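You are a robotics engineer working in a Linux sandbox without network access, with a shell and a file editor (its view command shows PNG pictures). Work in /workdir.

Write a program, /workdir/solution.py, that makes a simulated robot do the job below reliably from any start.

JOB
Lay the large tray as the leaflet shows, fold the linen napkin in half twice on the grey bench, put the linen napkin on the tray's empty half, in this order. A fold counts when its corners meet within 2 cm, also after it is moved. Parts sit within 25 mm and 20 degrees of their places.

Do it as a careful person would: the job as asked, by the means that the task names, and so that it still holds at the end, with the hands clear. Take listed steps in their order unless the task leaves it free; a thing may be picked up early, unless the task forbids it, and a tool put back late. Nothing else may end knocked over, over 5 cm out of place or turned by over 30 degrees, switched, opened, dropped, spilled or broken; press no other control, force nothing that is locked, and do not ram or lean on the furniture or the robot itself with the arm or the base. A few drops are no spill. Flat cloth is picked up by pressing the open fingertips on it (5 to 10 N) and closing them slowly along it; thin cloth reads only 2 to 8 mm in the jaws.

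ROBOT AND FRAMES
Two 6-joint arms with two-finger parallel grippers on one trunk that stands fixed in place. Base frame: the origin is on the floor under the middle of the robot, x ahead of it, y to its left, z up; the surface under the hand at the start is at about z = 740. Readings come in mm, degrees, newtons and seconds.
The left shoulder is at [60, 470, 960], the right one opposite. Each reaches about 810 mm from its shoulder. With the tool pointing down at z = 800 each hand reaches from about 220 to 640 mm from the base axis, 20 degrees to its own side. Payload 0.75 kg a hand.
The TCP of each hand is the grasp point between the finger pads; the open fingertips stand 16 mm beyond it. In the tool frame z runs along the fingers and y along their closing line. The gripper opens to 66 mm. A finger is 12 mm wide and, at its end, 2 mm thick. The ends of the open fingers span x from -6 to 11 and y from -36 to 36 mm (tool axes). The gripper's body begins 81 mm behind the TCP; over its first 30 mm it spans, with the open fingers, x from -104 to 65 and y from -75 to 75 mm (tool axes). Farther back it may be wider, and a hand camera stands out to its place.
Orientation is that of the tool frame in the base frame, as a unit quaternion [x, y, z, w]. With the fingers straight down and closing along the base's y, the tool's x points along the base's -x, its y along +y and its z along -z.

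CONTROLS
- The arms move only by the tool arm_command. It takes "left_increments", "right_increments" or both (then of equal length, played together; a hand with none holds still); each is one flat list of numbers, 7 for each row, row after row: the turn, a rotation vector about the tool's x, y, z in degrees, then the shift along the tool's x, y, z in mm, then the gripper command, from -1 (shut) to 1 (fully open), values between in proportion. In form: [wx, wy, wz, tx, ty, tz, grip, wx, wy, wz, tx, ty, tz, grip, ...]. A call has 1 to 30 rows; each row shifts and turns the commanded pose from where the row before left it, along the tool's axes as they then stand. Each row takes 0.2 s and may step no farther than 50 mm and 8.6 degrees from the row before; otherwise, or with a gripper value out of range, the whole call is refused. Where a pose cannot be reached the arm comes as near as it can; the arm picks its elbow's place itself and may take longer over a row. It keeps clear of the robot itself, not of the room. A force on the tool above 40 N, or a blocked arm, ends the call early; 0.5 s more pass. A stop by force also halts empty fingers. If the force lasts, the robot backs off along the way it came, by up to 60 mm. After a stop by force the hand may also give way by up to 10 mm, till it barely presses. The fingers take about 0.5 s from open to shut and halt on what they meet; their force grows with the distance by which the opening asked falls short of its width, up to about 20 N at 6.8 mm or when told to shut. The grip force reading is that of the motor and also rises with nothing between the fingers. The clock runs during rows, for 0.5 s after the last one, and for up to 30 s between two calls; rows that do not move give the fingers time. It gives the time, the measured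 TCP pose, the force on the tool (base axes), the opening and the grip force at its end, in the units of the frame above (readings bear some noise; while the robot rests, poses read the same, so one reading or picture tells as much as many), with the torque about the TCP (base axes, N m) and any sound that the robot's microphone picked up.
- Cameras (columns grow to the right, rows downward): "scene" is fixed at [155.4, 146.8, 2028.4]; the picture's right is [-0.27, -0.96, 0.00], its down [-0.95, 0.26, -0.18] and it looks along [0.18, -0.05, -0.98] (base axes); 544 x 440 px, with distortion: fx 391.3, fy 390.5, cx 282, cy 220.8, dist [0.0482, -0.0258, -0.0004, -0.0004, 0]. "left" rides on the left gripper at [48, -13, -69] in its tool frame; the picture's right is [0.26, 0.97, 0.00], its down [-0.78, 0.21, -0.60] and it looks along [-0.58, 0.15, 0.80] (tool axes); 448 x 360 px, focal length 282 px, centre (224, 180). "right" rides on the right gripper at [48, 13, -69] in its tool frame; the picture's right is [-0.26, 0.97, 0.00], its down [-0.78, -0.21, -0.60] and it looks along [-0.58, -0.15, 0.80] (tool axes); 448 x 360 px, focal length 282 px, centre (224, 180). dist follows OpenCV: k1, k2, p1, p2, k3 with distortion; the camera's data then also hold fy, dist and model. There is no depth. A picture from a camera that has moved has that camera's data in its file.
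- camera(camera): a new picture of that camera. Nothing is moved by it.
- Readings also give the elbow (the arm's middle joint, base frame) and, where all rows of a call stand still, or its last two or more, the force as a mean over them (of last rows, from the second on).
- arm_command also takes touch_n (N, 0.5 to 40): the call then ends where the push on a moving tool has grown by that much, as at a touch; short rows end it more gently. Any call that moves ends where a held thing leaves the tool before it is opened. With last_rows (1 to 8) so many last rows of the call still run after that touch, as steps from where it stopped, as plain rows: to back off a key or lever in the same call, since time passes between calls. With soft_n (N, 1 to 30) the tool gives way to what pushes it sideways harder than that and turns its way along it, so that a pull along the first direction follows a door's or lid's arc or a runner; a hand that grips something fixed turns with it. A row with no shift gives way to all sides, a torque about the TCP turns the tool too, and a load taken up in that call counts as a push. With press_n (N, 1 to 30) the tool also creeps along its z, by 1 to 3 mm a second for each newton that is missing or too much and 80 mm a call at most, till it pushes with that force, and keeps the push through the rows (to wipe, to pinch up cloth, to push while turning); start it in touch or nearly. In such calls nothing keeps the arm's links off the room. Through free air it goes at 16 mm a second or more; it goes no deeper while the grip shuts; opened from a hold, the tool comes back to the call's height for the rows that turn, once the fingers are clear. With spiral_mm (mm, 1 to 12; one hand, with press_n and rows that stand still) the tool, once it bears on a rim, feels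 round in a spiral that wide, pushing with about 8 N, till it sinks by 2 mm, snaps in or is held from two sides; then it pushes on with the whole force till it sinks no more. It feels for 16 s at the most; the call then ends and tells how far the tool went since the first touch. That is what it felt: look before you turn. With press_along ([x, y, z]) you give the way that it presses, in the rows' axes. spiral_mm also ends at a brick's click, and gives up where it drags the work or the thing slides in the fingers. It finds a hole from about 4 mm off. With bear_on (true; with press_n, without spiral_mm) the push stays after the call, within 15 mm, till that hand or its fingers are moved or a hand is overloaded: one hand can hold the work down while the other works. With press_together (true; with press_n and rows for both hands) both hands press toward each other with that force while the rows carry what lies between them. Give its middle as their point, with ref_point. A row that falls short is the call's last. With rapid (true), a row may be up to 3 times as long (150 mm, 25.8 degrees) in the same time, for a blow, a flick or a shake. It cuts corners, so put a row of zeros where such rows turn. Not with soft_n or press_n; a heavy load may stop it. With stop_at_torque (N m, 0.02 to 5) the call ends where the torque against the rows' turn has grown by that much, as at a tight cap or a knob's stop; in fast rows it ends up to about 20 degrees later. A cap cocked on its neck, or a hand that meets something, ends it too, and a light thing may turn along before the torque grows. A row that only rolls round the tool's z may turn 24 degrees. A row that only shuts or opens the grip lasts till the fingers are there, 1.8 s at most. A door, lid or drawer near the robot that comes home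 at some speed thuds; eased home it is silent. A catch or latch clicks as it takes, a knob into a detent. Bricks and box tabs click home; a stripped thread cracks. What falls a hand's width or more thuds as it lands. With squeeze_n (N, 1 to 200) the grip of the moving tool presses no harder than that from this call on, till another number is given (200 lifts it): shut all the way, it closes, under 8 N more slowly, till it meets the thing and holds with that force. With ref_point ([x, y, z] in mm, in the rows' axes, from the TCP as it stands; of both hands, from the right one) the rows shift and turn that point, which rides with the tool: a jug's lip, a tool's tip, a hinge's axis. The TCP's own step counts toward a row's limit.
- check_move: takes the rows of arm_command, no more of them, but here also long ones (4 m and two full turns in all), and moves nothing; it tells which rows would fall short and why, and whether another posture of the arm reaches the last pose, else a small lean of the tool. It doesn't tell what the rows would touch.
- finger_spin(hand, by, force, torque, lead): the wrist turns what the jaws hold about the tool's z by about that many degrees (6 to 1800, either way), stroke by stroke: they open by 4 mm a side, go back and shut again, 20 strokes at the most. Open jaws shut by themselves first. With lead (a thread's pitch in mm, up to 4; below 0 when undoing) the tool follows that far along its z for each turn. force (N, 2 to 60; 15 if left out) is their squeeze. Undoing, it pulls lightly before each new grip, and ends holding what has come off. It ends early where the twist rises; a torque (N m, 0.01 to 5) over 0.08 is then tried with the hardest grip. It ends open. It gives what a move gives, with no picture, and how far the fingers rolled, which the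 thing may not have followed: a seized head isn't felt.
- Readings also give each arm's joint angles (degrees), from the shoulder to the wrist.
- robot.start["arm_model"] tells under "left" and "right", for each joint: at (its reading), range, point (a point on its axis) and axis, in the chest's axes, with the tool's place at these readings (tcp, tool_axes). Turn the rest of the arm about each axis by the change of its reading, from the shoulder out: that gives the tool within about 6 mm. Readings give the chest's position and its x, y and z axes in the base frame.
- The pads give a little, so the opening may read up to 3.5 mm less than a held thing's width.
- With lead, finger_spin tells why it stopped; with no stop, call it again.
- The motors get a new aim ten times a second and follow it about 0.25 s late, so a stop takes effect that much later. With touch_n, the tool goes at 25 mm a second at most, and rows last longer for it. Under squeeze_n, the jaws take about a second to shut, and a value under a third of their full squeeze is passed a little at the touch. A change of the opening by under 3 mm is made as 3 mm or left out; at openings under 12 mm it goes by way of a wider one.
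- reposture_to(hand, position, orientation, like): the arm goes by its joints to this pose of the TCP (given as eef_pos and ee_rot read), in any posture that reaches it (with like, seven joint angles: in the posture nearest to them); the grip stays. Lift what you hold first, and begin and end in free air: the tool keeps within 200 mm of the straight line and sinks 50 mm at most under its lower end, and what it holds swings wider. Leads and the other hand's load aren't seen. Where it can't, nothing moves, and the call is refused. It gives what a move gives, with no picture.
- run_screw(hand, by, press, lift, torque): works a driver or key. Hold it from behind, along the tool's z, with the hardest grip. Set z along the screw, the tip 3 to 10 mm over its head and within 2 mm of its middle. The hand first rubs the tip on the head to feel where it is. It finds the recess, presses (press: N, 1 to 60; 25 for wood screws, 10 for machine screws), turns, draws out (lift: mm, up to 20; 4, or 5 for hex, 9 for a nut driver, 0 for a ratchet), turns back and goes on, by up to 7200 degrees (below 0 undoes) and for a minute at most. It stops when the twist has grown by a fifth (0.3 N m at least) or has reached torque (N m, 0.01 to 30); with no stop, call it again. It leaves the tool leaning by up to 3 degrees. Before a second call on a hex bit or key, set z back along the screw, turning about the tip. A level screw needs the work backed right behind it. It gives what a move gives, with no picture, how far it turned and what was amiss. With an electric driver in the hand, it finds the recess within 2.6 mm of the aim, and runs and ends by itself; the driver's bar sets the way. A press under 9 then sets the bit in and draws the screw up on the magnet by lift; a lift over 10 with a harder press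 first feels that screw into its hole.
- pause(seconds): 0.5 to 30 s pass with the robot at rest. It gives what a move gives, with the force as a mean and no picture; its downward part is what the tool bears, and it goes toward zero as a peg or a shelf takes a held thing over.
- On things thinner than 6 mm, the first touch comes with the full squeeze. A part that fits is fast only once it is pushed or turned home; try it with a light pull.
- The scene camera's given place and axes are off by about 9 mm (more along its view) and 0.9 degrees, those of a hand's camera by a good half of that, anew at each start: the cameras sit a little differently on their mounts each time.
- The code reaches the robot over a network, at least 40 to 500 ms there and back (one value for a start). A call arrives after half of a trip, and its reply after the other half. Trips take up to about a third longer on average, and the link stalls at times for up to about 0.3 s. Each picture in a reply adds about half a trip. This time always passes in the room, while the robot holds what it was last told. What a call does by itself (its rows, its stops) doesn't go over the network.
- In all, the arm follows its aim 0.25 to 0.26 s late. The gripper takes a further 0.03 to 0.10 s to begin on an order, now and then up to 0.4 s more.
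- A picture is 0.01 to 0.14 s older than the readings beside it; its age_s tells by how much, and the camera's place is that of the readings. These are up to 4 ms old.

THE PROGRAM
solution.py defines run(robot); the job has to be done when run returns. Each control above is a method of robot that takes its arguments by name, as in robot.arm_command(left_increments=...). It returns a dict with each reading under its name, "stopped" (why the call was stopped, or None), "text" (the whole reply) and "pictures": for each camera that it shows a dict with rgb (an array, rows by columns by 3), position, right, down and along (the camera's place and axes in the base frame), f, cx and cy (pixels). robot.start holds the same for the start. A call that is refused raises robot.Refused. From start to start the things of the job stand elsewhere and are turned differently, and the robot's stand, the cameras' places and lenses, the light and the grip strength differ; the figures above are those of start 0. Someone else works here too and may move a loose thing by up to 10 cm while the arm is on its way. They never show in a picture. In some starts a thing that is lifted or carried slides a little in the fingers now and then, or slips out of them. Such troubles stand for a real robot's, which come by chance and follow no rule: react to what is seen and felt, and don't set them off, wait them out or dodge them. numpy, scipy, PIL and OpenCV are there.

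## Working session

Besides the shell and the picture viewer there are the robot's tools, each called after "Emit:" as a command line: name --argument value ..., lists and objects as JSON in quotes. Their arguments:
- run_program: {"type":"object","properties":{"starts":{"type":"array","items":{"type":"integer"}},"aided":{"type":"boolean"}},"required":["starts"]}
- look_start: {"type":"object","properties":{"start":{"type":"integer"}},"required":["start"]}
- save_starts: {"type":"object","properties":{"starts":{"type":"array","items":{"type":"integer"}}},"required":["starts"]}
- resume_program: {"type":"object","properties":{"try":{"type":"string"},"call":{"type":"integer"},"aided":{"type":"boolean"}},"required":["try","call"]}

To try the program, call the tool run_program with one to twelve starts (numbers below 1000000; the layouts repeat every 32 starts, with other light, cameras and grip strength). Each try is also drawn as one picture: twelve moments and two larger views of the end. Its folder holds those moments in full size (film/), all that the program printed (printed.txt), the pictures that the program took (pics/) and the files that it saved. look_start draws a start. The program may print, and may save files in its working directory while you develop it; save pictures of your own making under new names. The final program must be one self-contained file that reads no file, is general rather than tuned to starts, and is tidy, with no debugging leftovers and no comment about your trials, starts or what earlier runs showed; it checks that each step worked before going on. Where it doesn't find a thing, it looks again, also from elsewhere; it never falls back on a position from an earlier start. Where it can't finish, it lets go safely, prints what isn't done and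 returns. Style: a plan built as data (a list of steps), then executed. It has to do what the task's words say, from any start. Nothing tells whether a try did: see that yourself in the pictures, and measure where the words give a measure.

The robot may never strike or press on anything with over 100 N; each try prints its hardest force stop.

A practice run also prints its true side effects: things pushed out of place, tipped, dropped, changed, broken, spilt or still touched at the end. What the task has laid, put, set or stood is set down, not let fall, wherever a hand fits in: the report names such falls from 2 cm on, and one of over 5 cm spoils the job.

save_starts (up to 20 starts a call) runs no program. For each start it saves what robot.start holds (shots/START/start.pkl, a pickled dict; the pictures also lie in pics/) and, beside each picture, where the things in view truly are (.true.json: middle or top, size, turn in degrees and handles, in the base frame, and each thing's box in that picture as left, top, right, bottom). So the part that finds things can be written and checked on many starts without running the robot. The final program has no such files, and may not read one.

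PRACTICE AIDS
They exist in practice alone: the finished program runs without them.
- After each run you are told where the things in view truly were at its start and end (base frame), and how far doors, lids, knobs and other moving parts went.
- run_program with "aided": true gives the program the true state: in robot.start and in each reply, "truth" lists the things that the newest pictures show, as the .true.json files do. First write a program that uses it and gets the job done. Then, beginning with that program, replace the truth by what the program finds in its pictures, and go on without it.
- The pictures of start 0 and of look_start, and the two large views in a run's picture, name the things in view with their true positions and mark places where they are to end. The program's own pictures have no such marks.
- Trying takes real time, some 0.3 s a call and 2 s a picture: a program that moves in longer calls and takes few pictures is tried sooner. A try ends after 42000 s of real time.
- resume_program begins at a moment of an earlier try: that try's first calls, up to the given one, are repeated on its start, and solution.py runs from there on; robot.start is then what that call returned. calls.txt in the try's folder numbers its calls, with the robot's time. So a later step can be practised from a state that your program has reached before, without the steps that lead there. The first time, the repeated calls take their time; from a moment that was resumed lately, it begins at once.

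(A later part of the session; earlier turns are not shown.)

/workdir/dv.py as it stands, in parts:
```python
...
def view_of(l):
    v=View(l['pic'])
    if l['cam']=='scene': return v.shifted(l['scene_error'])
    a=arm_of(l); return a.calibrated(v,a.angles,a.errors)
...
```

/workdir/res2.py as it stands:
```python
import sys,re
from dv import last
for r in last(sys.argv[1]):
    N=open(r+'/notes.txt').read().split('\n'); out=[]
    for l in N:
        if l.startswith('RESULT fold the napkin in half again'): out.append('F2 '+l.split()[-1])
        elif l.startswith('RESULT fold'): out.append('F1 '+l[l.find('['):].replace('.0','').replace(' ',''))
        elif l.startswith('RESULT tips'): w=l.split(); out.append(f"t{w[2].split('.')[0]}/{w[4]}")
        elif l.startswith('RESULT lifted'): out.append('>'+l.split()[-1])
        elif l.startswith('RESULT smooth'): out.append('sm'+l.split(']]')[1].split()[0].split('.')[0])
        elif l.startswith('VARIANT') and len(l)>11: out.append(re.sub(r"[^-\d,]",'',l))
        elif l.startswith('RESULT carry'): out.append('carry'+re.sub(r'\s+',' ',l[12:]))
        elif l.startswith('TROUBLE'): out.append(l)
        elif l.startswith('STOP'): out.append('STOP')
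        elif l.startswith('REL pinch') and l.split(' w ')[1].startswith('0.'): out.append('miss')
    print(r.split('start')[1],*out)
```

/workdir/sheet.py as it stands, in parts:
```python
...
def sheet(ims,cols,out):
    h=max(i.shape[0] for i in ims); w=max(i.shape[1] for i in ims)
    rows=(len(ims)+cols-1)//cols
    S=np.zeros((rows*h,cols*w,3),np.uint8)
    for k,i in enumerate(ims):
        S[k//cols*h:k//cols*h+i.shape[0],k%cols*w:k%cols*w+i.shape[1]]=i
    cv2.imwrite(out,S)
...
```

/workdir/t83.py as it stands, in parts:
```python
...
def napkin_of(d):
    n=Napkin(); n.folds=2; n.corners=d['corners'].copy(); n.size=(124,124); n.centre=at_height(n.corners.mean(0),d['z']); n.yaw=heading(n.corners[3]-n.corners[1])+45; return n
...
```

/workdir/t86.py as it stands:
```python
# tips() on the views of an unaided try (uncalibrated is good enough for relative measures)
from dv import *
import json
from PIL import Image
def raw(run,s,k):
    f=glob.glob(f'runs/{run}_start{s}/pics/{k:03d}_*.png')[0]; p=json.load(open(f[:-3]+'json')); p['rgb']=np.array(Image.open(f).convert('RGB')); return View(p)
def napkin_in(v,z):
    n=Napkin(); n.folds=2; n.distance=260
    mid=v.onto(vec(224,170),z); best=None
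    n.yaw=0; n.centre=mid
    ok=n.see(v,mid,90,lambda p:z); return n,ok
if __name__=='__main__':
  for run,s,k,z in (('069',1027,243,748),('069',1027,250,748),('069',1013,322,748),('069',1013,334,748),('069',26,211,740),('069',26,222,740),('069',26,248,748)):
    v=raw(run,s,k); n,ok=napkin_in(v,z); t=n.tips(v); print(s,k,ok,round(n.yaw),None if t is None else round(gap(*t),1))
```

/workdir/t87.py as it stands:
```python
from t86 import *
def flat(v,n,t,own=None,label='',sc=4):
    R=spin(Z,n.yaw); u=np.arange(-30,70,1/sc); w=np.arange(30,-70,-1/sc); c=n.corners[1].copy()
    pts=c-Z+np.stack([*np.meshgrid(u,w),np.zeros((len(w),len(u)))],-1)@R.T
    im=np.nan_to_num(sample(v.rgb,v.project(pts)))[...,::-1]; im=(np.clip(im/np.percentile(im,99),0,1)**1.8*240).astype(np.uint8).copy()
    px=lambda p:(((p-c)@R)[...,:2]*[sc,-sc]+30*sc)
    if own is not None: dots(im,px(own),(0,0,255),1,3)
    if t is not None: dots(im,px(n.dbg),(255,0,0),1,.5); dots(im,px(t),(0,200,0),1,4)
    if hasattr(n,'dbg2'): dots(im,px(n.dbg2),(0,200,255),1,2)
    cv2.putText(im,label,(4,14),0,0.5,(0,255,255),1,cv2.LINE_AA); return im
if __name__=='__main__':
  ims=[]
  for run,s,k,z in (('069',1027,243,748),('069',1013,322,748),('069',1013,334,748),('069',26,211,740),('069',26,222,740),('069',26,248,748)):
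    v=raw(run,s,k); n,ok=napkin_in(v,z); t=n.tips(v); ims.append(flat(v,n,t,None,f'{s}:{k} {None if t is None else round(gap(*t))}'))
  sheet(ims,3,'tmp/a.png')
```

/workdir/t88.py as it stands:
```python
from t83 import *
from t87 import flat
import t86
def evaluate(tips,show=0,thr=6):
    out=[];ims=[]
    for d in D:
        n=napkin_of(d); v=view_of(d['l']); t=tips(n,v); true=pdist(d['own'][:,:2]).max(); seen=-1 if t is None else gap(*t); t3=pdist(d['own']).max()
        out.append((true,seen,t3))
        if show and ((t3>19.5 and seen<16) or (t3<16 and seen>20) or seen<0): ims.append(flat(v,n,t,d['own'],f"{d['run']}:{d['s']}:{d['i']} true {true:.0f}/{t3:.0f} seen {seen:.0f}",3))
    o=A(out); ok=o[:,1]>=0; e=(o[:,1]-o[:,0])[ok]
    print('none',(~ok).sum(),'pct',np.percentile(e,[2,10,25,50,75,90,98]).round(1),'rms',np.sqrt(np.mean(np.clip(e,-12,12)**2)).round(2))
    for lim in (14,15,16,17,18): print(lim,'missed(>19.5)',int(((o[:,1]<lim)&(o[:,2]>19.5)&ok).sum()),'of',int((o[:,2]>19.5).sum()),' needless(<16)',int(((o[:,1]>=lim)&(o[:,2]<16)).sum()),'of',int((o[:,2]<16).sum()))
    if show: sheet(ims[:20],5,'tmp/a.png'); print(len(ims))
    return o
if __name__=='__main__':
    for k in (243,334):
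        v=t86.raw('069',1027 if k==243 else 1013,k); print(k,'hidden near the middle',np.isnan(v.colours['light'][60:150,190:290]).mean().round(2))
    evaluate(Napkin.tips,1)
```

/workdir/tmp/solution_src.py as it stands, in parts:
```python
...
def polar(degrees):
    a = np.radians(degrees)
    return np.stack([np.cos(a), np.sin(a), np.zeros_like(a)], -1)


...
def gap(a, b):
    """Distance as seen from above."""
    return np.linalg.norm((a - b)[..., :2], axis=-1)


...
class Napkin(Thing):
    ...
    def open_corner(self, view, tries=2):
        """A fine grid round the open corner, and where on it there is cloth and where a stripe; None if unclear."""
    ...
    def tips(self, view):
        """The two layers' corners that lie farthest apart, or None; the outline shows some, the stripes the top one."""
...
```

Emit:
run_program --starts '[1298,1301,1286,1289,1292,1297,1305,1295,1300,1310,1284,1307]' --aided true

```text
start 1298: the program ran to its end; ended at 565 s after 228 calls; force stops 0; side effects: none; picture: runs/084_start1298/film.png
truly, at the start (base frame, mm): green saucer middle [442.0, 325.0, 751.0], turned 33.0 degrees; green cup middle [641.0, 392.0, 771.0], turned -73.0 degrees; sugar sachet middle [687.0, -157.0, 781.0], turned -75.0 degrees; linen napkin middle [531.0, 58.0, 740.0], its own corners [[379.0, 185.0, 740.0], [404.0, -94.0, 740.0], [683.0, -69.0, 740.0], [658.0, 210.0, 740.0]], 100% lying open; grey bench top [660.0, -50.0, 740.0], turned -90.0 degrees; tray's empty half top [490.0, -232.0, 748.0], turned -90.0 degrees; brass finial middle [500.0, -1040.0, 775.0], turned -90.0 degrees
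truly, at the end (base frame, mm): green saucer middle [524.0, -395.0, 759.0], turned 36.0 degrees; green cup middle [509.0, -397.0, 786.0], turned -176.0 degrees; sugar sachet middle [406.0, -402.0, 750.0], turned -180.0 degrees; linen napkin middle [506.0, -238.0, 754.0], its own corners [[446.0, -178.0, 748.0], [442.0, -181.0, 751.0], [439.0, -184.0, 751.0], [445.0, -188.0, 749.0]], 16% lying open; grey bench top [660.0, -50.0, 740.0], turned -90.0 degrees; tray's empty half top [490.0, -232.0, 748.0], turned -90.0 degrees

start 1301: the program ran to its end; ended at 509 s after 243 calls; force stops 0; side effects: none; picture: runs/084_start1301/film.png
truly, at the start (base frame, mm): green saucer middle [400.0, 292.0, 751.0], turned -94.0 degrees; green cup middle [619.0, 289.0, 771.0], turned 80.0 degrees; sugar sachet middle [678.0, -173.0, 781.0], turned -88.0 degrees; linen napkin middle [497.0, -9.0, 740.0], its own corners [[351.0, 124.0, 740.0], [364.0, -155.0, 740.0], [643.0, -142.0, 740.0], [630.0, 138.0, 740.0]], 100% lying open; grey bench top [660.0, -100.0, 740.0], turned -90.0 degrees; tray's empty half top [490.0, -282.0, 748.0], turned -90.0 degrees; large wooden tray middle [490.0, -365.0, 748.0], turned -90.0 degrees; sugar holder middle [678.0, -173.0, 752.0], turned -88.0 degrees
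truly, at the end (base frame, mm): green saucer middle [527.0, -448.0, 759.0], turned -93.0 degrees; green cup middle [512.0, -449.0, 786.0], turned -174.0 degrees; sugar sachet middle [412.0, -447.0, 750.0], turned -1.0 degrees; linen napkin middle [500.0, -281.0, 753.0], its own corners [[447.0, -216.0, 748.0], [439.0, -220.0, 752.0], [437.0, -219.0, 752.0], [445.0, -224.0, 749.0]], 16% lying open; grey bench top [660.0, -100.0, 740.0], turned -90.0 degrees; tray's empty half top [490.0, -282.0, 748.0], turned -90.0 degrees; large wooden tray middle [490.0, -365.0, 748.0], turned -90.0 degrees

start 1286: the program ran to its end; ended at 515 s after 223 calls; force stops 0; side effects: none; picture: runs/084_start1286/film.png
truly, at the start (base frame, mm): green saucer middle [328.0, 146.0, 751.0], turned 71.0 degrees; green cup middle [638.0, 180.0, 771.0], turned -68.0 degrees; sugar sachet middle [625.0, -276.0, 781.0], turned -76.0 degrees; linen napkin middle [450.0, -100.0, 740.0], its own corners [[305.0, 35.0, 740.0], [315.0, -245.0, 740.0], [595.0, -235.0, 740.0], [585.0, 45.0, 740.0]], 100% lying open; grey bench top [610.0, -200.0, 740.0], turned -90.0 degrees; tray's empty half top [440.0, -382.0, 748.0], turned -90.0 degrees; large wooden tray middle [440.0, -465.0, 748.0], turned -90.0 degrees; sugar holder middle [625.0, -276.0, 752.0], turned -76.0 degrees
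truly, at the end (base frame, mm): green saucer middle [479.0, -545.0, 759.0], turned 43.0 degrees; green cup middle [465.0, -549.0, 787.0], turned 171.0 degrees; sugar sachet middle [362.0, -553.0, 750.0], turned -179.0 degrees; linen napkin middle [439.0, -389.0, 753.0], its own corners [[390.0, -315.0, 762.0], [395.0, -318.0, 764.0], [387.0, -324.0, 760.0], [396.0, -324.0, 758.0]], 16% lying open; grey bench top [610.0, -200.0, 740.0], turned -90.0 degrees; tray's empty half top [440.0, -382.0, 748.0], turned -90.0 degrees; large wooden tray middle [440.0, -465.0, 748.0], turned -90.0 degrees

start 1289: the program ran to its end; ended at 503 s after 250 calls; force stops 0; side effects: none; picture: runs/084_start1289/film.png
truly, at the start (base frame, mm): green saucer middle [356.0, 323.0, 751.0], turned -86.0 degrees; green cup middle [665.0, 180.0, 771.0], turned -74.0 degrees; sugar sachet middle [629.0, -222.0, 781.0], turned -75.0 degrees; linen napkin middle [442.0, 42.0, 740.0], its own corners [[290.0, 169.0, 740.0], [316.0, -110.0, 740.0], [594.0, -84.0, 740.0], [568.0, 195.0, 740.0]], 100% lying open; grey bench top [610.0, -50.0, 740.0], turned -90.0 degrees; tray's empty half top [440.0, -232.0, 748.0], turned -90.0 degrees; brass finial middle [400.0, -1040.0, 775.0], turned -90.0 degrees; brass finial middle [450.0, -1040.0, 775.0], turned -90.0 degrees; dark post middle [450.0, -1090.0, 830.0], turned -90.0 degrees
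truly, at the end (base frame, mm): green saucer middle [476.0, -400.0, 759.0], turned -83.0 degrees; green cup middle [461.0, -402.0, 786.0], turned 178.0 degrees; sugar sachet middle [360.0, -403.0, 750.0], turned -180.0 degrees; linen napkin middle [447.0, -235.0, 753.0], its own corners [[388.0, -175.0, 748.0], [390.0, -175.0, 749.0], [385.0, -172.0, 748.0], [386.0, -182.0, 748.0]], 17% lying open; grey bench top [610.0, -50.0, 740.0], turned -90.0 degrees; tray's empty half top [440.0, -232.0, 748.0], turned -90.0 degrees; large wooden tray middle [440.0, -315.0, 748.0], turned -90.0 degrees

start 1292: the program ran to its end; ended at 482 s after 212 calls; force stops 0; side effects: none; picture: runs/084_start1292/film.png
truly, at the start (base frame, mm): green saucer middle [342.0, 178.0, 751.0], turned -6.0 degrees; green cup middle [560.0, 204.0, 771.0], turned -85.0 degrees; sugar sachet middle [632.0, -337.0, 781.0], turned -81.0 degrees; linen napkin middle [489.0, -82.0, 740.0], its own corners [[326.0, 31.0, 740.0], [376.0, -245.0, 740.0], [652.0, -195.0, 740.0], [602.0, 81.0, 740.0]], 100% lying open; grey bench top [610.0, -200.0, 740.0], turned -90.0 degrees; tray's empty half top [440.0, -382.0, 748.0], turned -90.0 degrees; large wooden tray middle [440.0, -465.0, 748.0], turned -90.0 degrees; sugar holder middle [632.0, -337.0, 752.0], turned -81.0 degrees
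truly, at the end (base frame, mm): green saucer middle [477.0, -543.0, 759.0], turned -5.0 degrees; green cup middle [465.0, -546.0, 786.0], turned -175.0 degrees; sugar sachet middle [360.0, -551.0, 750.0], turned -179.0 degrees; linen napkin middle [431.0, -379.0, 752.0], its own corners [[373.0, -317.0, 748.0], [381.0, -309.0, 751.0], [375.0, -306.0, 748.0], [376.0, -313.0, 749.0]], 18% lying open; grey bench top [610.0, -200.0, 740.0], turned -90.0 degrees; tray's empty half top [440.0, -382.0, 748.0], turned -90.0 degrees; large wooden tray middle [440.0, -465.0, 748.0], turned -90.0 degrees

start 1297: the program ran to its end; ended at 522 s after 251 calls; force stops 0; side effects: none; picture: runs/084_start1297/film.png
truly, at the start (base frame, mm): green saucer middle [387.0, 304.0, 751.0], turned -111.0 degrees; green cup middle [610.0, 305.0, 771.0], turned -8.0 degrees; sugar sachet middle [619.0, -268.0, 781.0], turned -100.0 degrees; linen napkin middle [432.0, -13.0, 740.0], its own corners [[284.0, 119.0, 740.0], [300.0, -161.0, 740.0], [580.0, -145.0, 740.0], [564.0, 135.0, 740.0]], 100% lying open; grey bench top [610.0, -100.0, 740.0], turned -90.0 degrees; tray's empty half top [440.0, -282.0, 748.0], turned -90.0 degrees; large wooden tray middle [440.0, -365.0, 748.0], turned -90.0 degrees; sugar holder middle [619.0, -268.0, 752.0], turned -100.0 degrees; leaflet middle [760.0, -237.0, 873.0], turned -90.0 degrees
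truly, at the end (base frame, mm): green saucer middle [475.0, -451.0, 759.0], turned -107.0 degrees; green cup middle [463.0, -449.0, 786.0], turned 171.0 degrees; sugar sachet middle [358.0, -453.0, 750.0], turned 180.0 degrees; linen napkin middle [444.0, -273.0, 752.0], its own corners [[391.0, -206.0, 748.0], [392.0, -204.0, 750.0], [393.0, -197.0, 748.0], [397.0, -205.0, 749.0]], 17% lying open; grey bench top [610.0, -100.0, 740.0], turned -90.0 degrees; tray's empty half top [440.0, -282.0, 748.0], turned -90.0 degrees; large wooden tray middle [440.0, -365.0, 748.0], turned -90.0 degrees

start 1305: the program ran to its end; ended at 598 s after 261 calls; force stops 0; side effects: none; picture: runs/084_start1305/film.png
truly, at the start (base frame, mm): green saucer middle [378.0, 326.0, 751.0], turned 154.0 degrees; green cup middle [580.0, 347.0, 771.0], turned -50.0 degrees; sugar sachet middle [618.0, -240.0, 781.0], turned -82.0 degrees; linen napkin middle [491.0, 11.0, 740.0], its own corners [[333.0, 131.0, 740.0], [371.0, -147.0, 740.0], [649.0, -109.0, 740.0], [611.0, 169.0, 740.0]], 100% lying open; grey bench top [610.0, -100.0, 740.0], turned -90.0 degrees; tray's empty half top [440.0, -282.0, 748.0], turned -90.0 degrees; brass finial middle [450.0, -1090.0, 775.0], turned -90.0 degrees; large wooden tray middle [440.0, -365.0, 748.0], turned -90.0 degrees
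truly, at the end (base frame, mm): green saucer middle [479.0, -445.0, 759.0], turned 154.0 degrees; green cup middle [465.0, -445.0, 786.0], turned 177.0 degrees; sugar sachet middle [361.0, -450.0, 750.0], turned -180.0 degrees; linen napkin middle [443.0, -284.0, 755.0], its own corners [[390.0, -225.0, 754.0], [384.0, -237.0, 760.0], [383.0, -227.0, 757.0], [384.0, -232.0, 754.0]], 15% lying open; grey bench top [610.0, -100.0, 740.0], turned -90.0 degrees; tray's empty half top [440.0, -282.0, 748.0], turned -90.0 degrees; large wooden tray middle [440.0, -365.0, 748.0], turned -90.0 degrees

start 1295: the program ran to its end; ended at 642 s after 319 calls; force stops 0; side effects: none; picture: runs/084_start1295/film.png
truly, at the start (base frame, mm): green saucer middle [418.0, 281.0, 751.0], turned 174.0 degrees; green cup middle [701.0, 187.0, 771.0], turned 86.0 degrees; sugar sachet middle [621.0, -116.0, 781.0], turned -87.0 degrees; linen napkin middle [450.0, 50.0, 740.0], its own corners [[305.0, 185.0, 740.0], [315.0, -95.0, 740.0], [595.0, -85.0, 740.0], [585.0, 195.0, 740.0]], 100% lying open; grey bench top [610.0, -50.0, 740.0], turned -90.0 degrees; tray's empty half top [440.0, -232.0, 748.0], turned -90.0 degrees; large wooden tray middle [440.0, -315.0, 748.0], turned -90.0 degrees; sugar holder middle [621.0, -116.0, 752.0], turned -87.0 degrees; leaflet middle [793.0, -252.0, 873.0], turned -96.0 degrees
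truly, at the end (base frame, mm): green saucer middle [477.0, -398.0, 759.0], turned 174.0 degrees; green cup middle [459.0, -400.0, 786.0], turned -174.0 degrees; sugar sachet middle [361.0, -399.0, 750.0], turned 0.0 degrees; linen napkin middle [437.0, -223.0, 753.0], its own corners [[391.0, -176.0, 748.0], [384.0, -179.0, 750.0], [387.0, -171.0, 749.0], [383.0, -178.0, 748.0]], 12% lying open; grey bench top [610.0, -50.0, 740.0], turned -90.0 degrees; tray's empty half top [440.0, -232.0, 748.0], turned -90.0 degrees; large wooden tray middle [440.0, -315.0, 748.0], turned -90.0 degrees

start 1300: the program ran to its end; ended at 562 s after 229 calls; force stops 0; side effects: none; picture: runs/084_start1300/film.png
truly, at the start (base frame, mm): green saucer middle [433.0, 304.0, 751.0], turned -156.0 degrees; green cup middle [638.0, 225.0, 771.0], turned 146.0 degrees; sugar sachet middle [619.0, -240.0, 781.0], turned -83.0 degrees; linen napkin middle [450.0, -50.0, 740.0], its own corners [[305.0, 85.0, 740.0], [315.0, -195.0, 740.0], [595.0, -185.0, 740.0], [585.0, 95.0, 740.0]], 100% lying open; grey bench top [610.0, -150.0, 740.0], turned -90.0 degrees; tray's empty half top [440.0, -332.0, 748.0], turned -90.0 degrees; microwave timer dial middle [600.0, 827.0, 1007.0], turned to 0.0 degrees (shut 0.0, open 300.0); microwave power dial middle [600.0, 827.0, 1104.0], turned to 180.0 degrees (shut 0.0, open 180.0); large wooden tray middle [440.0, -415.0, 748.0], turned -90.0 degrees
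truly, at the end (base frame, mm): green saucer middle [473.0, -499.0, 759.0], turned -150.0 degrees; green cup middle [454.0, -496.0, 786.0], turned 180.0 degrees; sugar sachet middle [357.0, -501.0, 750.0], turned -179.0 degrees; linen napkin middle [444.0, -326.0, 754.0], its own corners [[393.0, -264.0, 748.0], [399.0, -258.0, 750.0], [391.0, -254.0, 750.0], [393.0, -266.0, 749.0]], 16% lying open; grey bench top [610.0, -150.0, 740.0], turned -90.0 degrees; tray's empty half top [440.0, -332.0, 748.0], turned -90.0 degrees; large wooden tray middle [440.0, -415.0, 748.0], turned -90.0 degrees
truly, parts that move: microwave timer dial turns from 0 (shut) to 300 (open) degrees: 0 at the start, 0 to 0 on the way, 0 at the end; microwave power dial turns from 0 (shut) to 180 (open) degrees: 180 at the start, 180 to 180 on the way, 180 at the end

start 1310: the program ran to its end; ended at 586 s after 234 calls; force stops 0; side effects: none; picture: runs/084_start1310/film.png
truly, at the start (base frame, mm): green saucer middle [427.0, 341.0, 751.0], turned -86.0 degrees; green cup middle [699.0, 207.0, 771.0], turned -133.0 degrees; sugar sachet middle [628.0, -217.0, 781.0], turned -108.0 degrees; linen napkin middle [392.0, 39.0, 740.0], its own corners [[250.0, 177.0, 740.0], [254.0, -103.0, 740.0], [534.0, -99.0, 740.0], [530.0, 181.0, 740.0]], 100% lying open; grey bench top [610.0, -50.0, 740.0], turned -90.0 degrees; tray's empty half top [440.0, -232.0, 748.0], turned -90.0 degrees; brass finial middle [400.0, -1040.0, 775.0], turned -90.0 degrees; brass finial middle [450.0, -1040.0, 775.0], turned -90.0 degrees
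truly, at the end (base frame, mm): green saucer middle [475.0, -400.0, 759.0], turned -80.0 degrees; green cup middle [464.0, -399.0, 787.0], turned 172.0 degrees; sugar sachet middle [360.0, -401.0, 750.0], turned -180.0 degrees; linen napkin middle [437.0, -229.0, 752.0], its own corners [[373.0, -174.0, 748.0], [368.0, -178.0, 750.0], [365.0, -171.0, 751.0], [372.0, -178.0, 749.0]], 17% lying open; grey bench top [610.0, -50.0, 740.0], turned -90.0 degrees; tray's empty half top [440.0, -232.0, 748.0], turned -90.0 degrees; large wooden tray middle [440.0, -315.0, 748.0], turned -90.0 degrees

start 1284: the program ran to its end; ended at 545 s after 267 calls; force stops 0; side effects: none; picture: runs/084_start1284/film.png
truly, at the start (base frame, mm): green saucer middle [359.0, 208.0, 751.0], turned -117.0 degrees; green cup middle [550.0, 223.0, 771.0], turned -72.0 degrees; sugar sachet middle [649.0, -346.0, 781.0], turned -92.0 degrees; linen napkin middle [481.0, -106.0, 740.0], its own corners [[335.0, 28.0, 740.0], [347.0, -252.0, 740.0], [627.0, -240.0, 740.0], [615.0, 40.0, 740.0]], 100% lying open; grey bench top [610.0, -200.0, 740.0], turned -90.0 degrees; tray's empty half top [440.0, -382.0, 748.0], turned -90.0 degrees; large wooden tray middle [440.0, -465.0, 748.0], turned -90.0 degrees; sugar holder middle [649.0, -346.0, 752.0], turned -92.0 degrees
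truly, at the end (base frame, mm): green saucer middle [474.0, -553.0, 759.0], turned -119.0 degrees; green cup middle [463.0, -554.0, 787.0], turned -174.0 degrees; sugar sachet middle [357.0, -550.0, 750.0], turned 0.0 degrees; linen napkin middle [434.0, -380.0, 753.0], its own corners [[384.0, -316.0, 748.0], [382.0, -324.0, 751.0], [382.0, -321.0, 750.0], [380.0, -328.0, 748.0]], 16% lying open; grey bench top [610.0, -200.0, 740.0], turned -90.0 degrees; tray's empty half top [440.0, -382.0, 748.0], turned -90.0 degrees; large wooden tray middle [440.0, -465.0, 748.0], turned -90.0 degrees

start 1307: the program ran to its end; ended at 853 s after 397 calls; force stops 0; side effects: none; picture: runs/084_start1307/film.png
truly, at the start (base frame, mm): green saucer middle [482.0, 217.0, 751.0], turned -161.0 degrees; green cup middle [692.0, 196.0, 771.0], turned -48.0 degrees; sugar sachet middle [638.0, -384.0, 781.0], turned -101.0 degrees; linen napkin middle [450.0, -100.0, 740.0], its own corners [[305.0, 35.0, 740.0], [315.0, -245.0, 740.0], [595.0, -235.0, 740.0], [585.0, 45.0, 740.0]], 100% lying open; grey bench top [610.0, -200.0, 740.0], turned -90.0 degrees; tray's empty half top [440.0, -382.0, 748.0], turned -90.0 degrees; microwave timer dial middle [600.0, 777.0, 1007.0], turned to 0.0 degrees (shut 0.0, open 300.0); microwave power dial middle [600.0, 777.0, 1104.0], turned to 180.0 degrees (shut 0.0, open 180.0); large wooden tray middle [440.0, -465.0, 748.0], turned -90.0 degrees; sugar holder middle [638.0, -384.0, 752.0], turned -101.0 degrees; leaflet middle [819.0, -323.0, 873.0], turned -81.0 degrees
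truly, at the end (base frame, mm): green saucer middle [483.0, -555.0, 759.0], turned -168.0 degrees; green cup middle [466.0, -559.0, 787.0], turned 171.0 degrees; sugar sachet middle [361.0, -555.0, 750.0], turned -180.0 degrees; linen napkin middle [437.0, -368.0, 753.0], its own corners [[380.0, -337.0, 760.0], [397.0, -331.0, 749.0], [391.0, -334.0, 750.0], [398.0, -353.0, 754.0]], 11% lying open; grey bench top [610.0, -200.0, 740.0], turned -90.0 degrees; tray's empty half top [440.0, -383.0, 748.0], turned -90.0 degrees; large wooden tray middle [440.0, -466.0, 748.0], turned -90.0 degrees
truly, parts that move: microwave timer dial turns from 0 (shut) to 300 (open) degrees: 0 at the start, 0 to 0 on the way, 0 at the end; microwave power dial turns from 0 (shut) to 180 (open) degrees: 180 at the start, 180 to 180 on the way, 180 at the end
The napkin's corners are not seen to meet.
The napkin's corners are not seen to meet.
```

```bash
cd /workdir && python3 res2.py 084; sed -n '/plan fold/,$p' runs/084_start1307/notes.txt | grep -v "^see\|^ERR\|^tilts\|^above\|^corners\|^as seen\|^plan corner" | cut -c1-170 | head -62; grep -h "REL pinch" runs/084_*/notes.txt | awk 'NR<0'; for d in runs/084_*; do grep -m2 "REL pinch" $d/notes.txt | awk '{printf "%s F%s w%s  ",$3,$13,$15}'; echo; done
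```

```text
1284 F1 [11,3,3,11] F2 19 t25/19 >16 t14/16 carry [-15.3 -5.8 0. ] -1.59 t16/18 >12 t11/13
1286 F1 [9,10,10,9] F2 14 t5/14 carry [ -9.3 -10.3 0. ] -12.08 t5/12
1289 F1 [5,8,8,5] F2 14 t16/14 >9 t8/9 carry [-3.8 -9.6 0. ] -5.05 t6/10
1292 F1 [10,7,7,10] F2 13 t9/13 carry [-13. 1.7 0. ] -7.34 t8/12
1295 miss F1 [14,39,39,14] F2 37 t37/37 >14 t16/12 >10 t12/11 carry [-12. 7.2 0. ] -4.2 t19/16 >8 t10/9
1297 F1 [4,5,5,4] F2 11 t12/11 carry [-2. 6.9 0. ] -11.0 t7/9
1298 F1 [2,3,3,2] F2 11 t7/11 carry [ 5. -12.4 0. ] -6.09 t11/10
1300 F1 [3,4,4,3] F2 17 t13/17 carry [-0.1 1. 0. ] -12.46 t9/12
1301 F1 [2,2,2,2] F2 9 t4/9 carry [-0.6 -3.3 0. ] -8.98 t12/11
1305 F1 [2,4,4,2] F2 25 t27/25 >12 t8/9 carry [-5.7 -5.7 0. ] -9.24 t11/15
1307 F1 [13,2,2,13] F2 39 t41/39 >19 t18/19 >17 t18/17 >15 t62/14 >20 t37/27 carry [-14.4 -3. 0. ] 5.81 t43/27 >23 t59/26 >25 t48/25 >26 t50/25 >26 t47/25
1310 F1 [2,6,6,2] F2 9 t7/9 carry [-10.5 0. 0. ] 1.11 t6/10
plan fold [450.9 -95.8 740. ] 92.49 to [440.  60. 740.] 15.0 [  8.  -4.  30. -20.] [20. 20. 30. 20.] ease 4.0 run 185.0 half 123.95
pic 49 left hover napkin None
pic 50 right hover napkin None
REL pinch l level -0.1 -0.2 shift 0.7 -0.7 z 0.2 F 11 w 1.9 None
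REL pinch r level 0.1 0.1 shift 0.8 0.6 z 0.9 F 20 w 2.5 None
pic 51 left pinch None
pic 52 right pinch None
  napkin pinch [[332, 32, 740], [351, -247, 741], [565, -233, 740], [545, 46, 740]] 757.0 0.79 [[332, 32], [351, -247], [565, -233], [545, 46]]
REL eased 1.9 1.7
REL raised 1.9 1.7
REL up 1.9 1.7 None
pic 53 left hang None
pic 54 right hang None
lean changed left 1.2 -4.0 [-2.7  5.4]
lean changed left 1.3 -4.0 [-4.4  5.2]
REL laid 1.9 1.7 None
pic 55 right laid None
  napkin laid [[550, 189, 740], [281, 114, 741], [283, 114, 740], [555, 179, 740]] 765.0 0.39 [[281, 114], [304, 20], [577, 83], [550, 189]]
pic 56 right locate napkin None
  napkin seen [[570, 175, 740], [295, 126, 742], [297, 125, 741], [574, 163, 740]] 759.0 0.43 [[295, 126], [320, 12], [585, 55], [570, 175]]
RESULT fold the napkin in half 421.6 [13.0, 2.0, 2.0, 13.0]
pic 57 right locate napkin None
  napkin seen [[570, 175, 740], [295, 126, 742], [297, 125, 741], [574, 163, 740]] 759.0 0.43 [[295, 126], [320, 12], [585, 55], [570, 175]]
plan fold [438.9  97.8 740. ] 99.68 to [470. -20. 740.] 90.0 [40. 40. 30. 10.] [44. 44. 30. 20.] ease 5.93 run 230.0 half 39.31
pic 58 left hover napkin None
pic 59 right hover napkin None
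REL pinch l level -0.2 -0.1 shift -0.1 2.1 z 1.7 F 17 w 1.9 None
REL pinch r level -0.2 -0.2 shift 1.8 2.5 z 3.2 F 18 w 2.2 None
pic 60 left pinch None
pic 61 right pinch None
  napkin pinch [[540, 172, 740], [337, 141, 741], [338, 141, 741], [543, 161, 740]] 764.0 0.32 [[337, 141], [347, 24], [555, 52], [540, 172]]
REL eased 1.9 2.2
REL raised 1.9 2.2
REL up 1.9 2.1 None
pic 62 left hang None
pic 63 right hang None
REL laid 1.9 2.1 None
pic 64 right laid None
  napkin laid [[369, 41, 741], [381, 45, 741], [384, 46, 741], [356, 19, 745]] 770.0 0.18 [[369, 41], [372, -79], [469, -79], [474, 32]]
pic 65 right locate napkin None
  napkin seen [[369, 41, 741], [386, 45, 741], [386, 45, 741], [357, 19, 743]] 760.0 0.2 [[372, -79], [489, -73], [495, 29], [369, 41]]
RESULT fold the napkin in half again 484.4 39
pic 66 left tips None
RESULT tips 41.37 true 39
pic 67 left slide None
REL pinch l level -0.0 0.1 shift 0.1 1.4 z 1.3 F 3 w 12.0 None
pic 68 left slid None
pic 69 left lifted None
RESULT lifted 19
pic 70 left tips None
RESULT tips 18.77 true 19
pic 71 left slide None
REL pinch l level 0.0 -0.1 shift 0.2 -0.2 z -0.1 F 10 w 13.7 None
pic 72 left slid None
pic 73 left lifted None
RESULT lifted 17
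pic 74 left tips None
RESULT tips 18.74 true 17
pic 75 left slide None
REL pinch l level -0.2 -0.2 shift 0.6 0.4 z 0.3 F 9 w 13.1 None
pic 76 left slid None
pic 77 left lifted None
l F17 w1.8  r F17 w1.8  
l F17 w2.1  r F20 w3.4  
l F17 w1.7  r F19 w2.5  
l F17 w3.7  r F16 w1.8  
l F16 w1.6  r F17 w0.0  
l F18 w1.7  r F19 w1.8  
l F18 w2.3  r F13 w1.6  
l F17 w2.4  r F17 w3.1  
l F7 w2.0  r F16 w2.3  
l F8 w1.7  r F18 w2.0  
l F11 w1.9  r F20 w2.5  
l F19 w1.9  r F18 w2.7  
```

```bash
cd /workdir && python3 t82.py && cat > t102.py <<'EOF'
from t88 import *
ims=[]
for d in D:
    if d['run']=='084' and d['s'] in ('1307','1295'):
        n=napkin_of(d); v=view_of(d['l']); t=n.tips(v); t3=pdist(d['own']).max()
        ims.append(flat(v,n,t,d['own'],f"{d['s']}:{d['i']} true {t3:.0f} seen {-1 if t is None else gap(*t):.0f}",3))
sheet(ims[:15],5,'tmp/a.png')
EOF
python3 t102.py
```

```text
399
```

View /workdir/tmp/a.png

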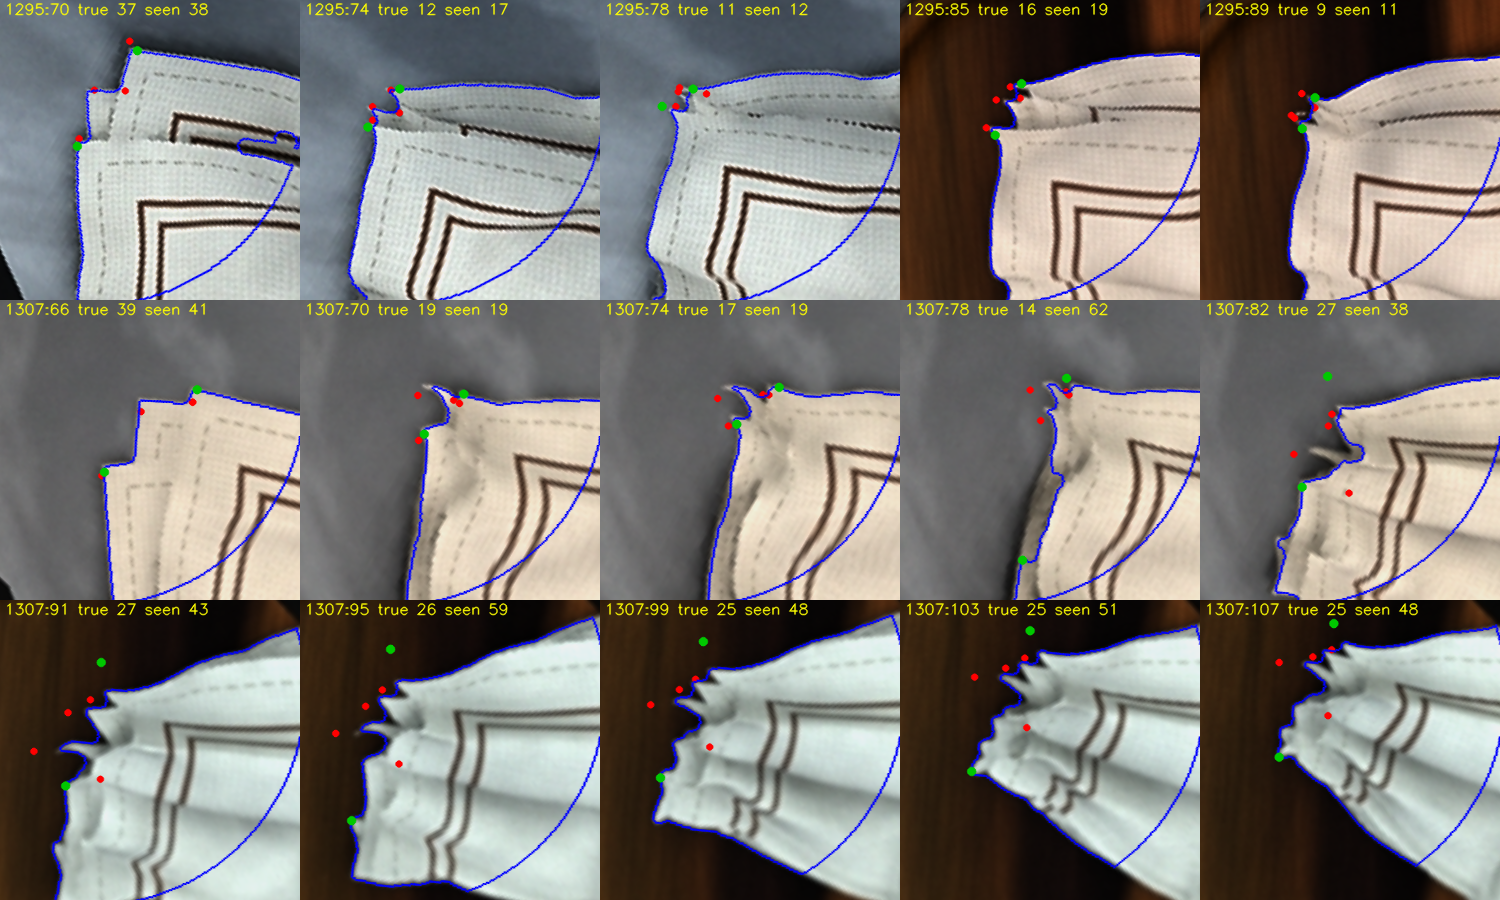

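```bash
cd /workdir; cat > t103.py <<'EOF'
from t88 import *
C=[];prev={}
for d in D:
    n=napkin_of(d); v=view_of(d['l']); k=(d['run'],d['s']); prev[k]=prev.get(k,0)+d['slid']; d['slides']=prev[k]; C.append((d,n,n.open_corner(v)))
def tips(self,seen,reach=60,clamp=False,near=36,back=16):
    if seen is None: return None
    (points, cover, stripes), corner, outward = seen, self.corners[1], polar(self.yaw + 135)
    cloth, share, away = cover > 0, ndimage.gaussian_filter(cover, 6, truncate=2), gap(points, corner)
    tips, ahead = points[cloth & (share < .44) & (away < near)], np.where(cloth, points @ outward, -np.inf)
    if not len(tips) or not stripes.any(): return None
    on_free_edge = cloth & (share < .46) & (away < reach) & ((points - corner) @ polar(self.yaw) < 12)
    strays = points[on_free_edge & (ahead == ndimage.maximum_filter(ahead, 19))]
    top = points[stripes][np.argmax(points[stripes] @ outward)] + outward * 29.5
    if clamp: top=points[cloth][gap(points[cloth],top).argmin()]
    tips = np.r_[tips[tips @ outward > np.max(tips @ outward) - back], strays, [top]]
    return pdist(tips[:,:2]).max()
t3=A([pdist(d['own']).max() for d in D]); sl=A([d['slides'] for d in D])
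V=({},dict(clamp=True),dict(reach=0),dict(reach=0,clamp=True),dict(reach=30,clamp=True),dict(reach=0,clamp=True,back=12))
SS=[A([tips(n,seen,**kw) or -1 for d,n,seen in C]) for kw in V]
for kw,s in zip(V,SS):
    for m,name in ((sl==0,'fresh'),(sl>0,'slid')):
        print(kw,name,m.sum(),'missed',int((m&(s<16.5)&(t3>19.5)).sum()),'of',(m&(t3>19.5)).sum(),'needless',int((m&(s>=16.5)&(t3<16)).sum()),'of',(m&(t3<16)).sum(),'gross',int((m&(s-t3>10)).sum()))
for i,d in enumerate(D):
    if sl[i] and abs(SS[0][i]-SS[3][i])>3 or (not sl[i] and abs(SS[0][i]-SS[1][i])>2.5): print(d['run'],d['s'],d['i'],sl[i],round(t3[i]),[round(s[i]) for s in SS])
EOF
python3 t103.py
```

```text
{} fresh 221 missed 5 of 60 needless 9 of 130 gross 0
{} slid 178 missed 7 of 34 needless 17 of 119 gross 10
{'clamp': True} fresh 221 missed 5 of 60 needless 9 of 130 gross 0
{'clamp': True} slid 178 missed 7 of 34 needless 7 of 119 gross 7
{'reach': 0} fresh 221 missed 8 of 60 needless 9 of 130 gross 0
{'reach': 0} slid 178 missed 8 of 34 needless 16 of 119 gross 9
{'reach': 0, 'clamp': True} fresh 221 missed 8 of 60 needless 9 of 130 gross 0
{'reach': 0, 'clamp': True} slid 178 missed 7 of 34 needless 6 of 119 gross 5
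{'reach': 30, 'clamp': True} fresh 221 missed 8 of 60 needless 9 of 130 gross 0
{'reach': 30, 'clamp': True} slid 178 missed 7 of 34 needless 6 of 119 gross 5
{'reach': 0, 'clamp': True, 'back': 12} fresh 221 missed 10 of 60 needless 9 of 130 gross 0
{'reach': 0, 'clamp': True, 'back': 12} slid 178 missed 7 of 34 needless 5 of 119 gross 3
039 201 36 1 43 [52, 52, 17, 17, 17, 17]
039 207 36 1 45 [48, 48, 34, 34, 34, 34]
046 289 41 2 12 [13, 6, 13, 6, 6, 6]
053 334 71 1 11 [18, 13, 18, 13, 13, 13]
053 334 74 2 10 [18, 10, 18, 10, 10, 10]
053 334 81 2 10 [18, 12, 18, 12, 12, 12]
058 363 85 1 22 [25, 22, 25, 22, 22, 22]
064 419 75 2 7 [11, 7, 11, 7, 7, 7]
068 451 74 2 13 [24, 18, 24, 18, 18, 18]
078 1202 76 2 7 [17, 11, 17, 11, 11, 11]
078 1209 83 1 64 [63, 63, 16, 17, 17, 17]
079 1209 30 3 13 [18, 15, 18, 15, 15, 15]
081 1251 72 1 5 [11, 6, 11, 6, 6, 6]
084 1284 62 0 19 [25, 22, 25, 22, 22, 10]
084 1307 78 3 14 [62, 61, 13, 13, 13, 13]
084 1307 82 4 27 [38, 30, 38, 30, 30, 30]
084 1307 91 4 27 [43, 36, 43, 36, 36, 27]
084 1307 95 5 26 [59, 50, 40, 31, 31, 31]
084 1307 99 6 25 [48, 40, 48, 40, 40, 29]
084 1307 103 7 25 [51, 47, 51, 47, 47, 39]
084 1307 107 8 25 [48, 45, 48, 45, 45, 38]
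```

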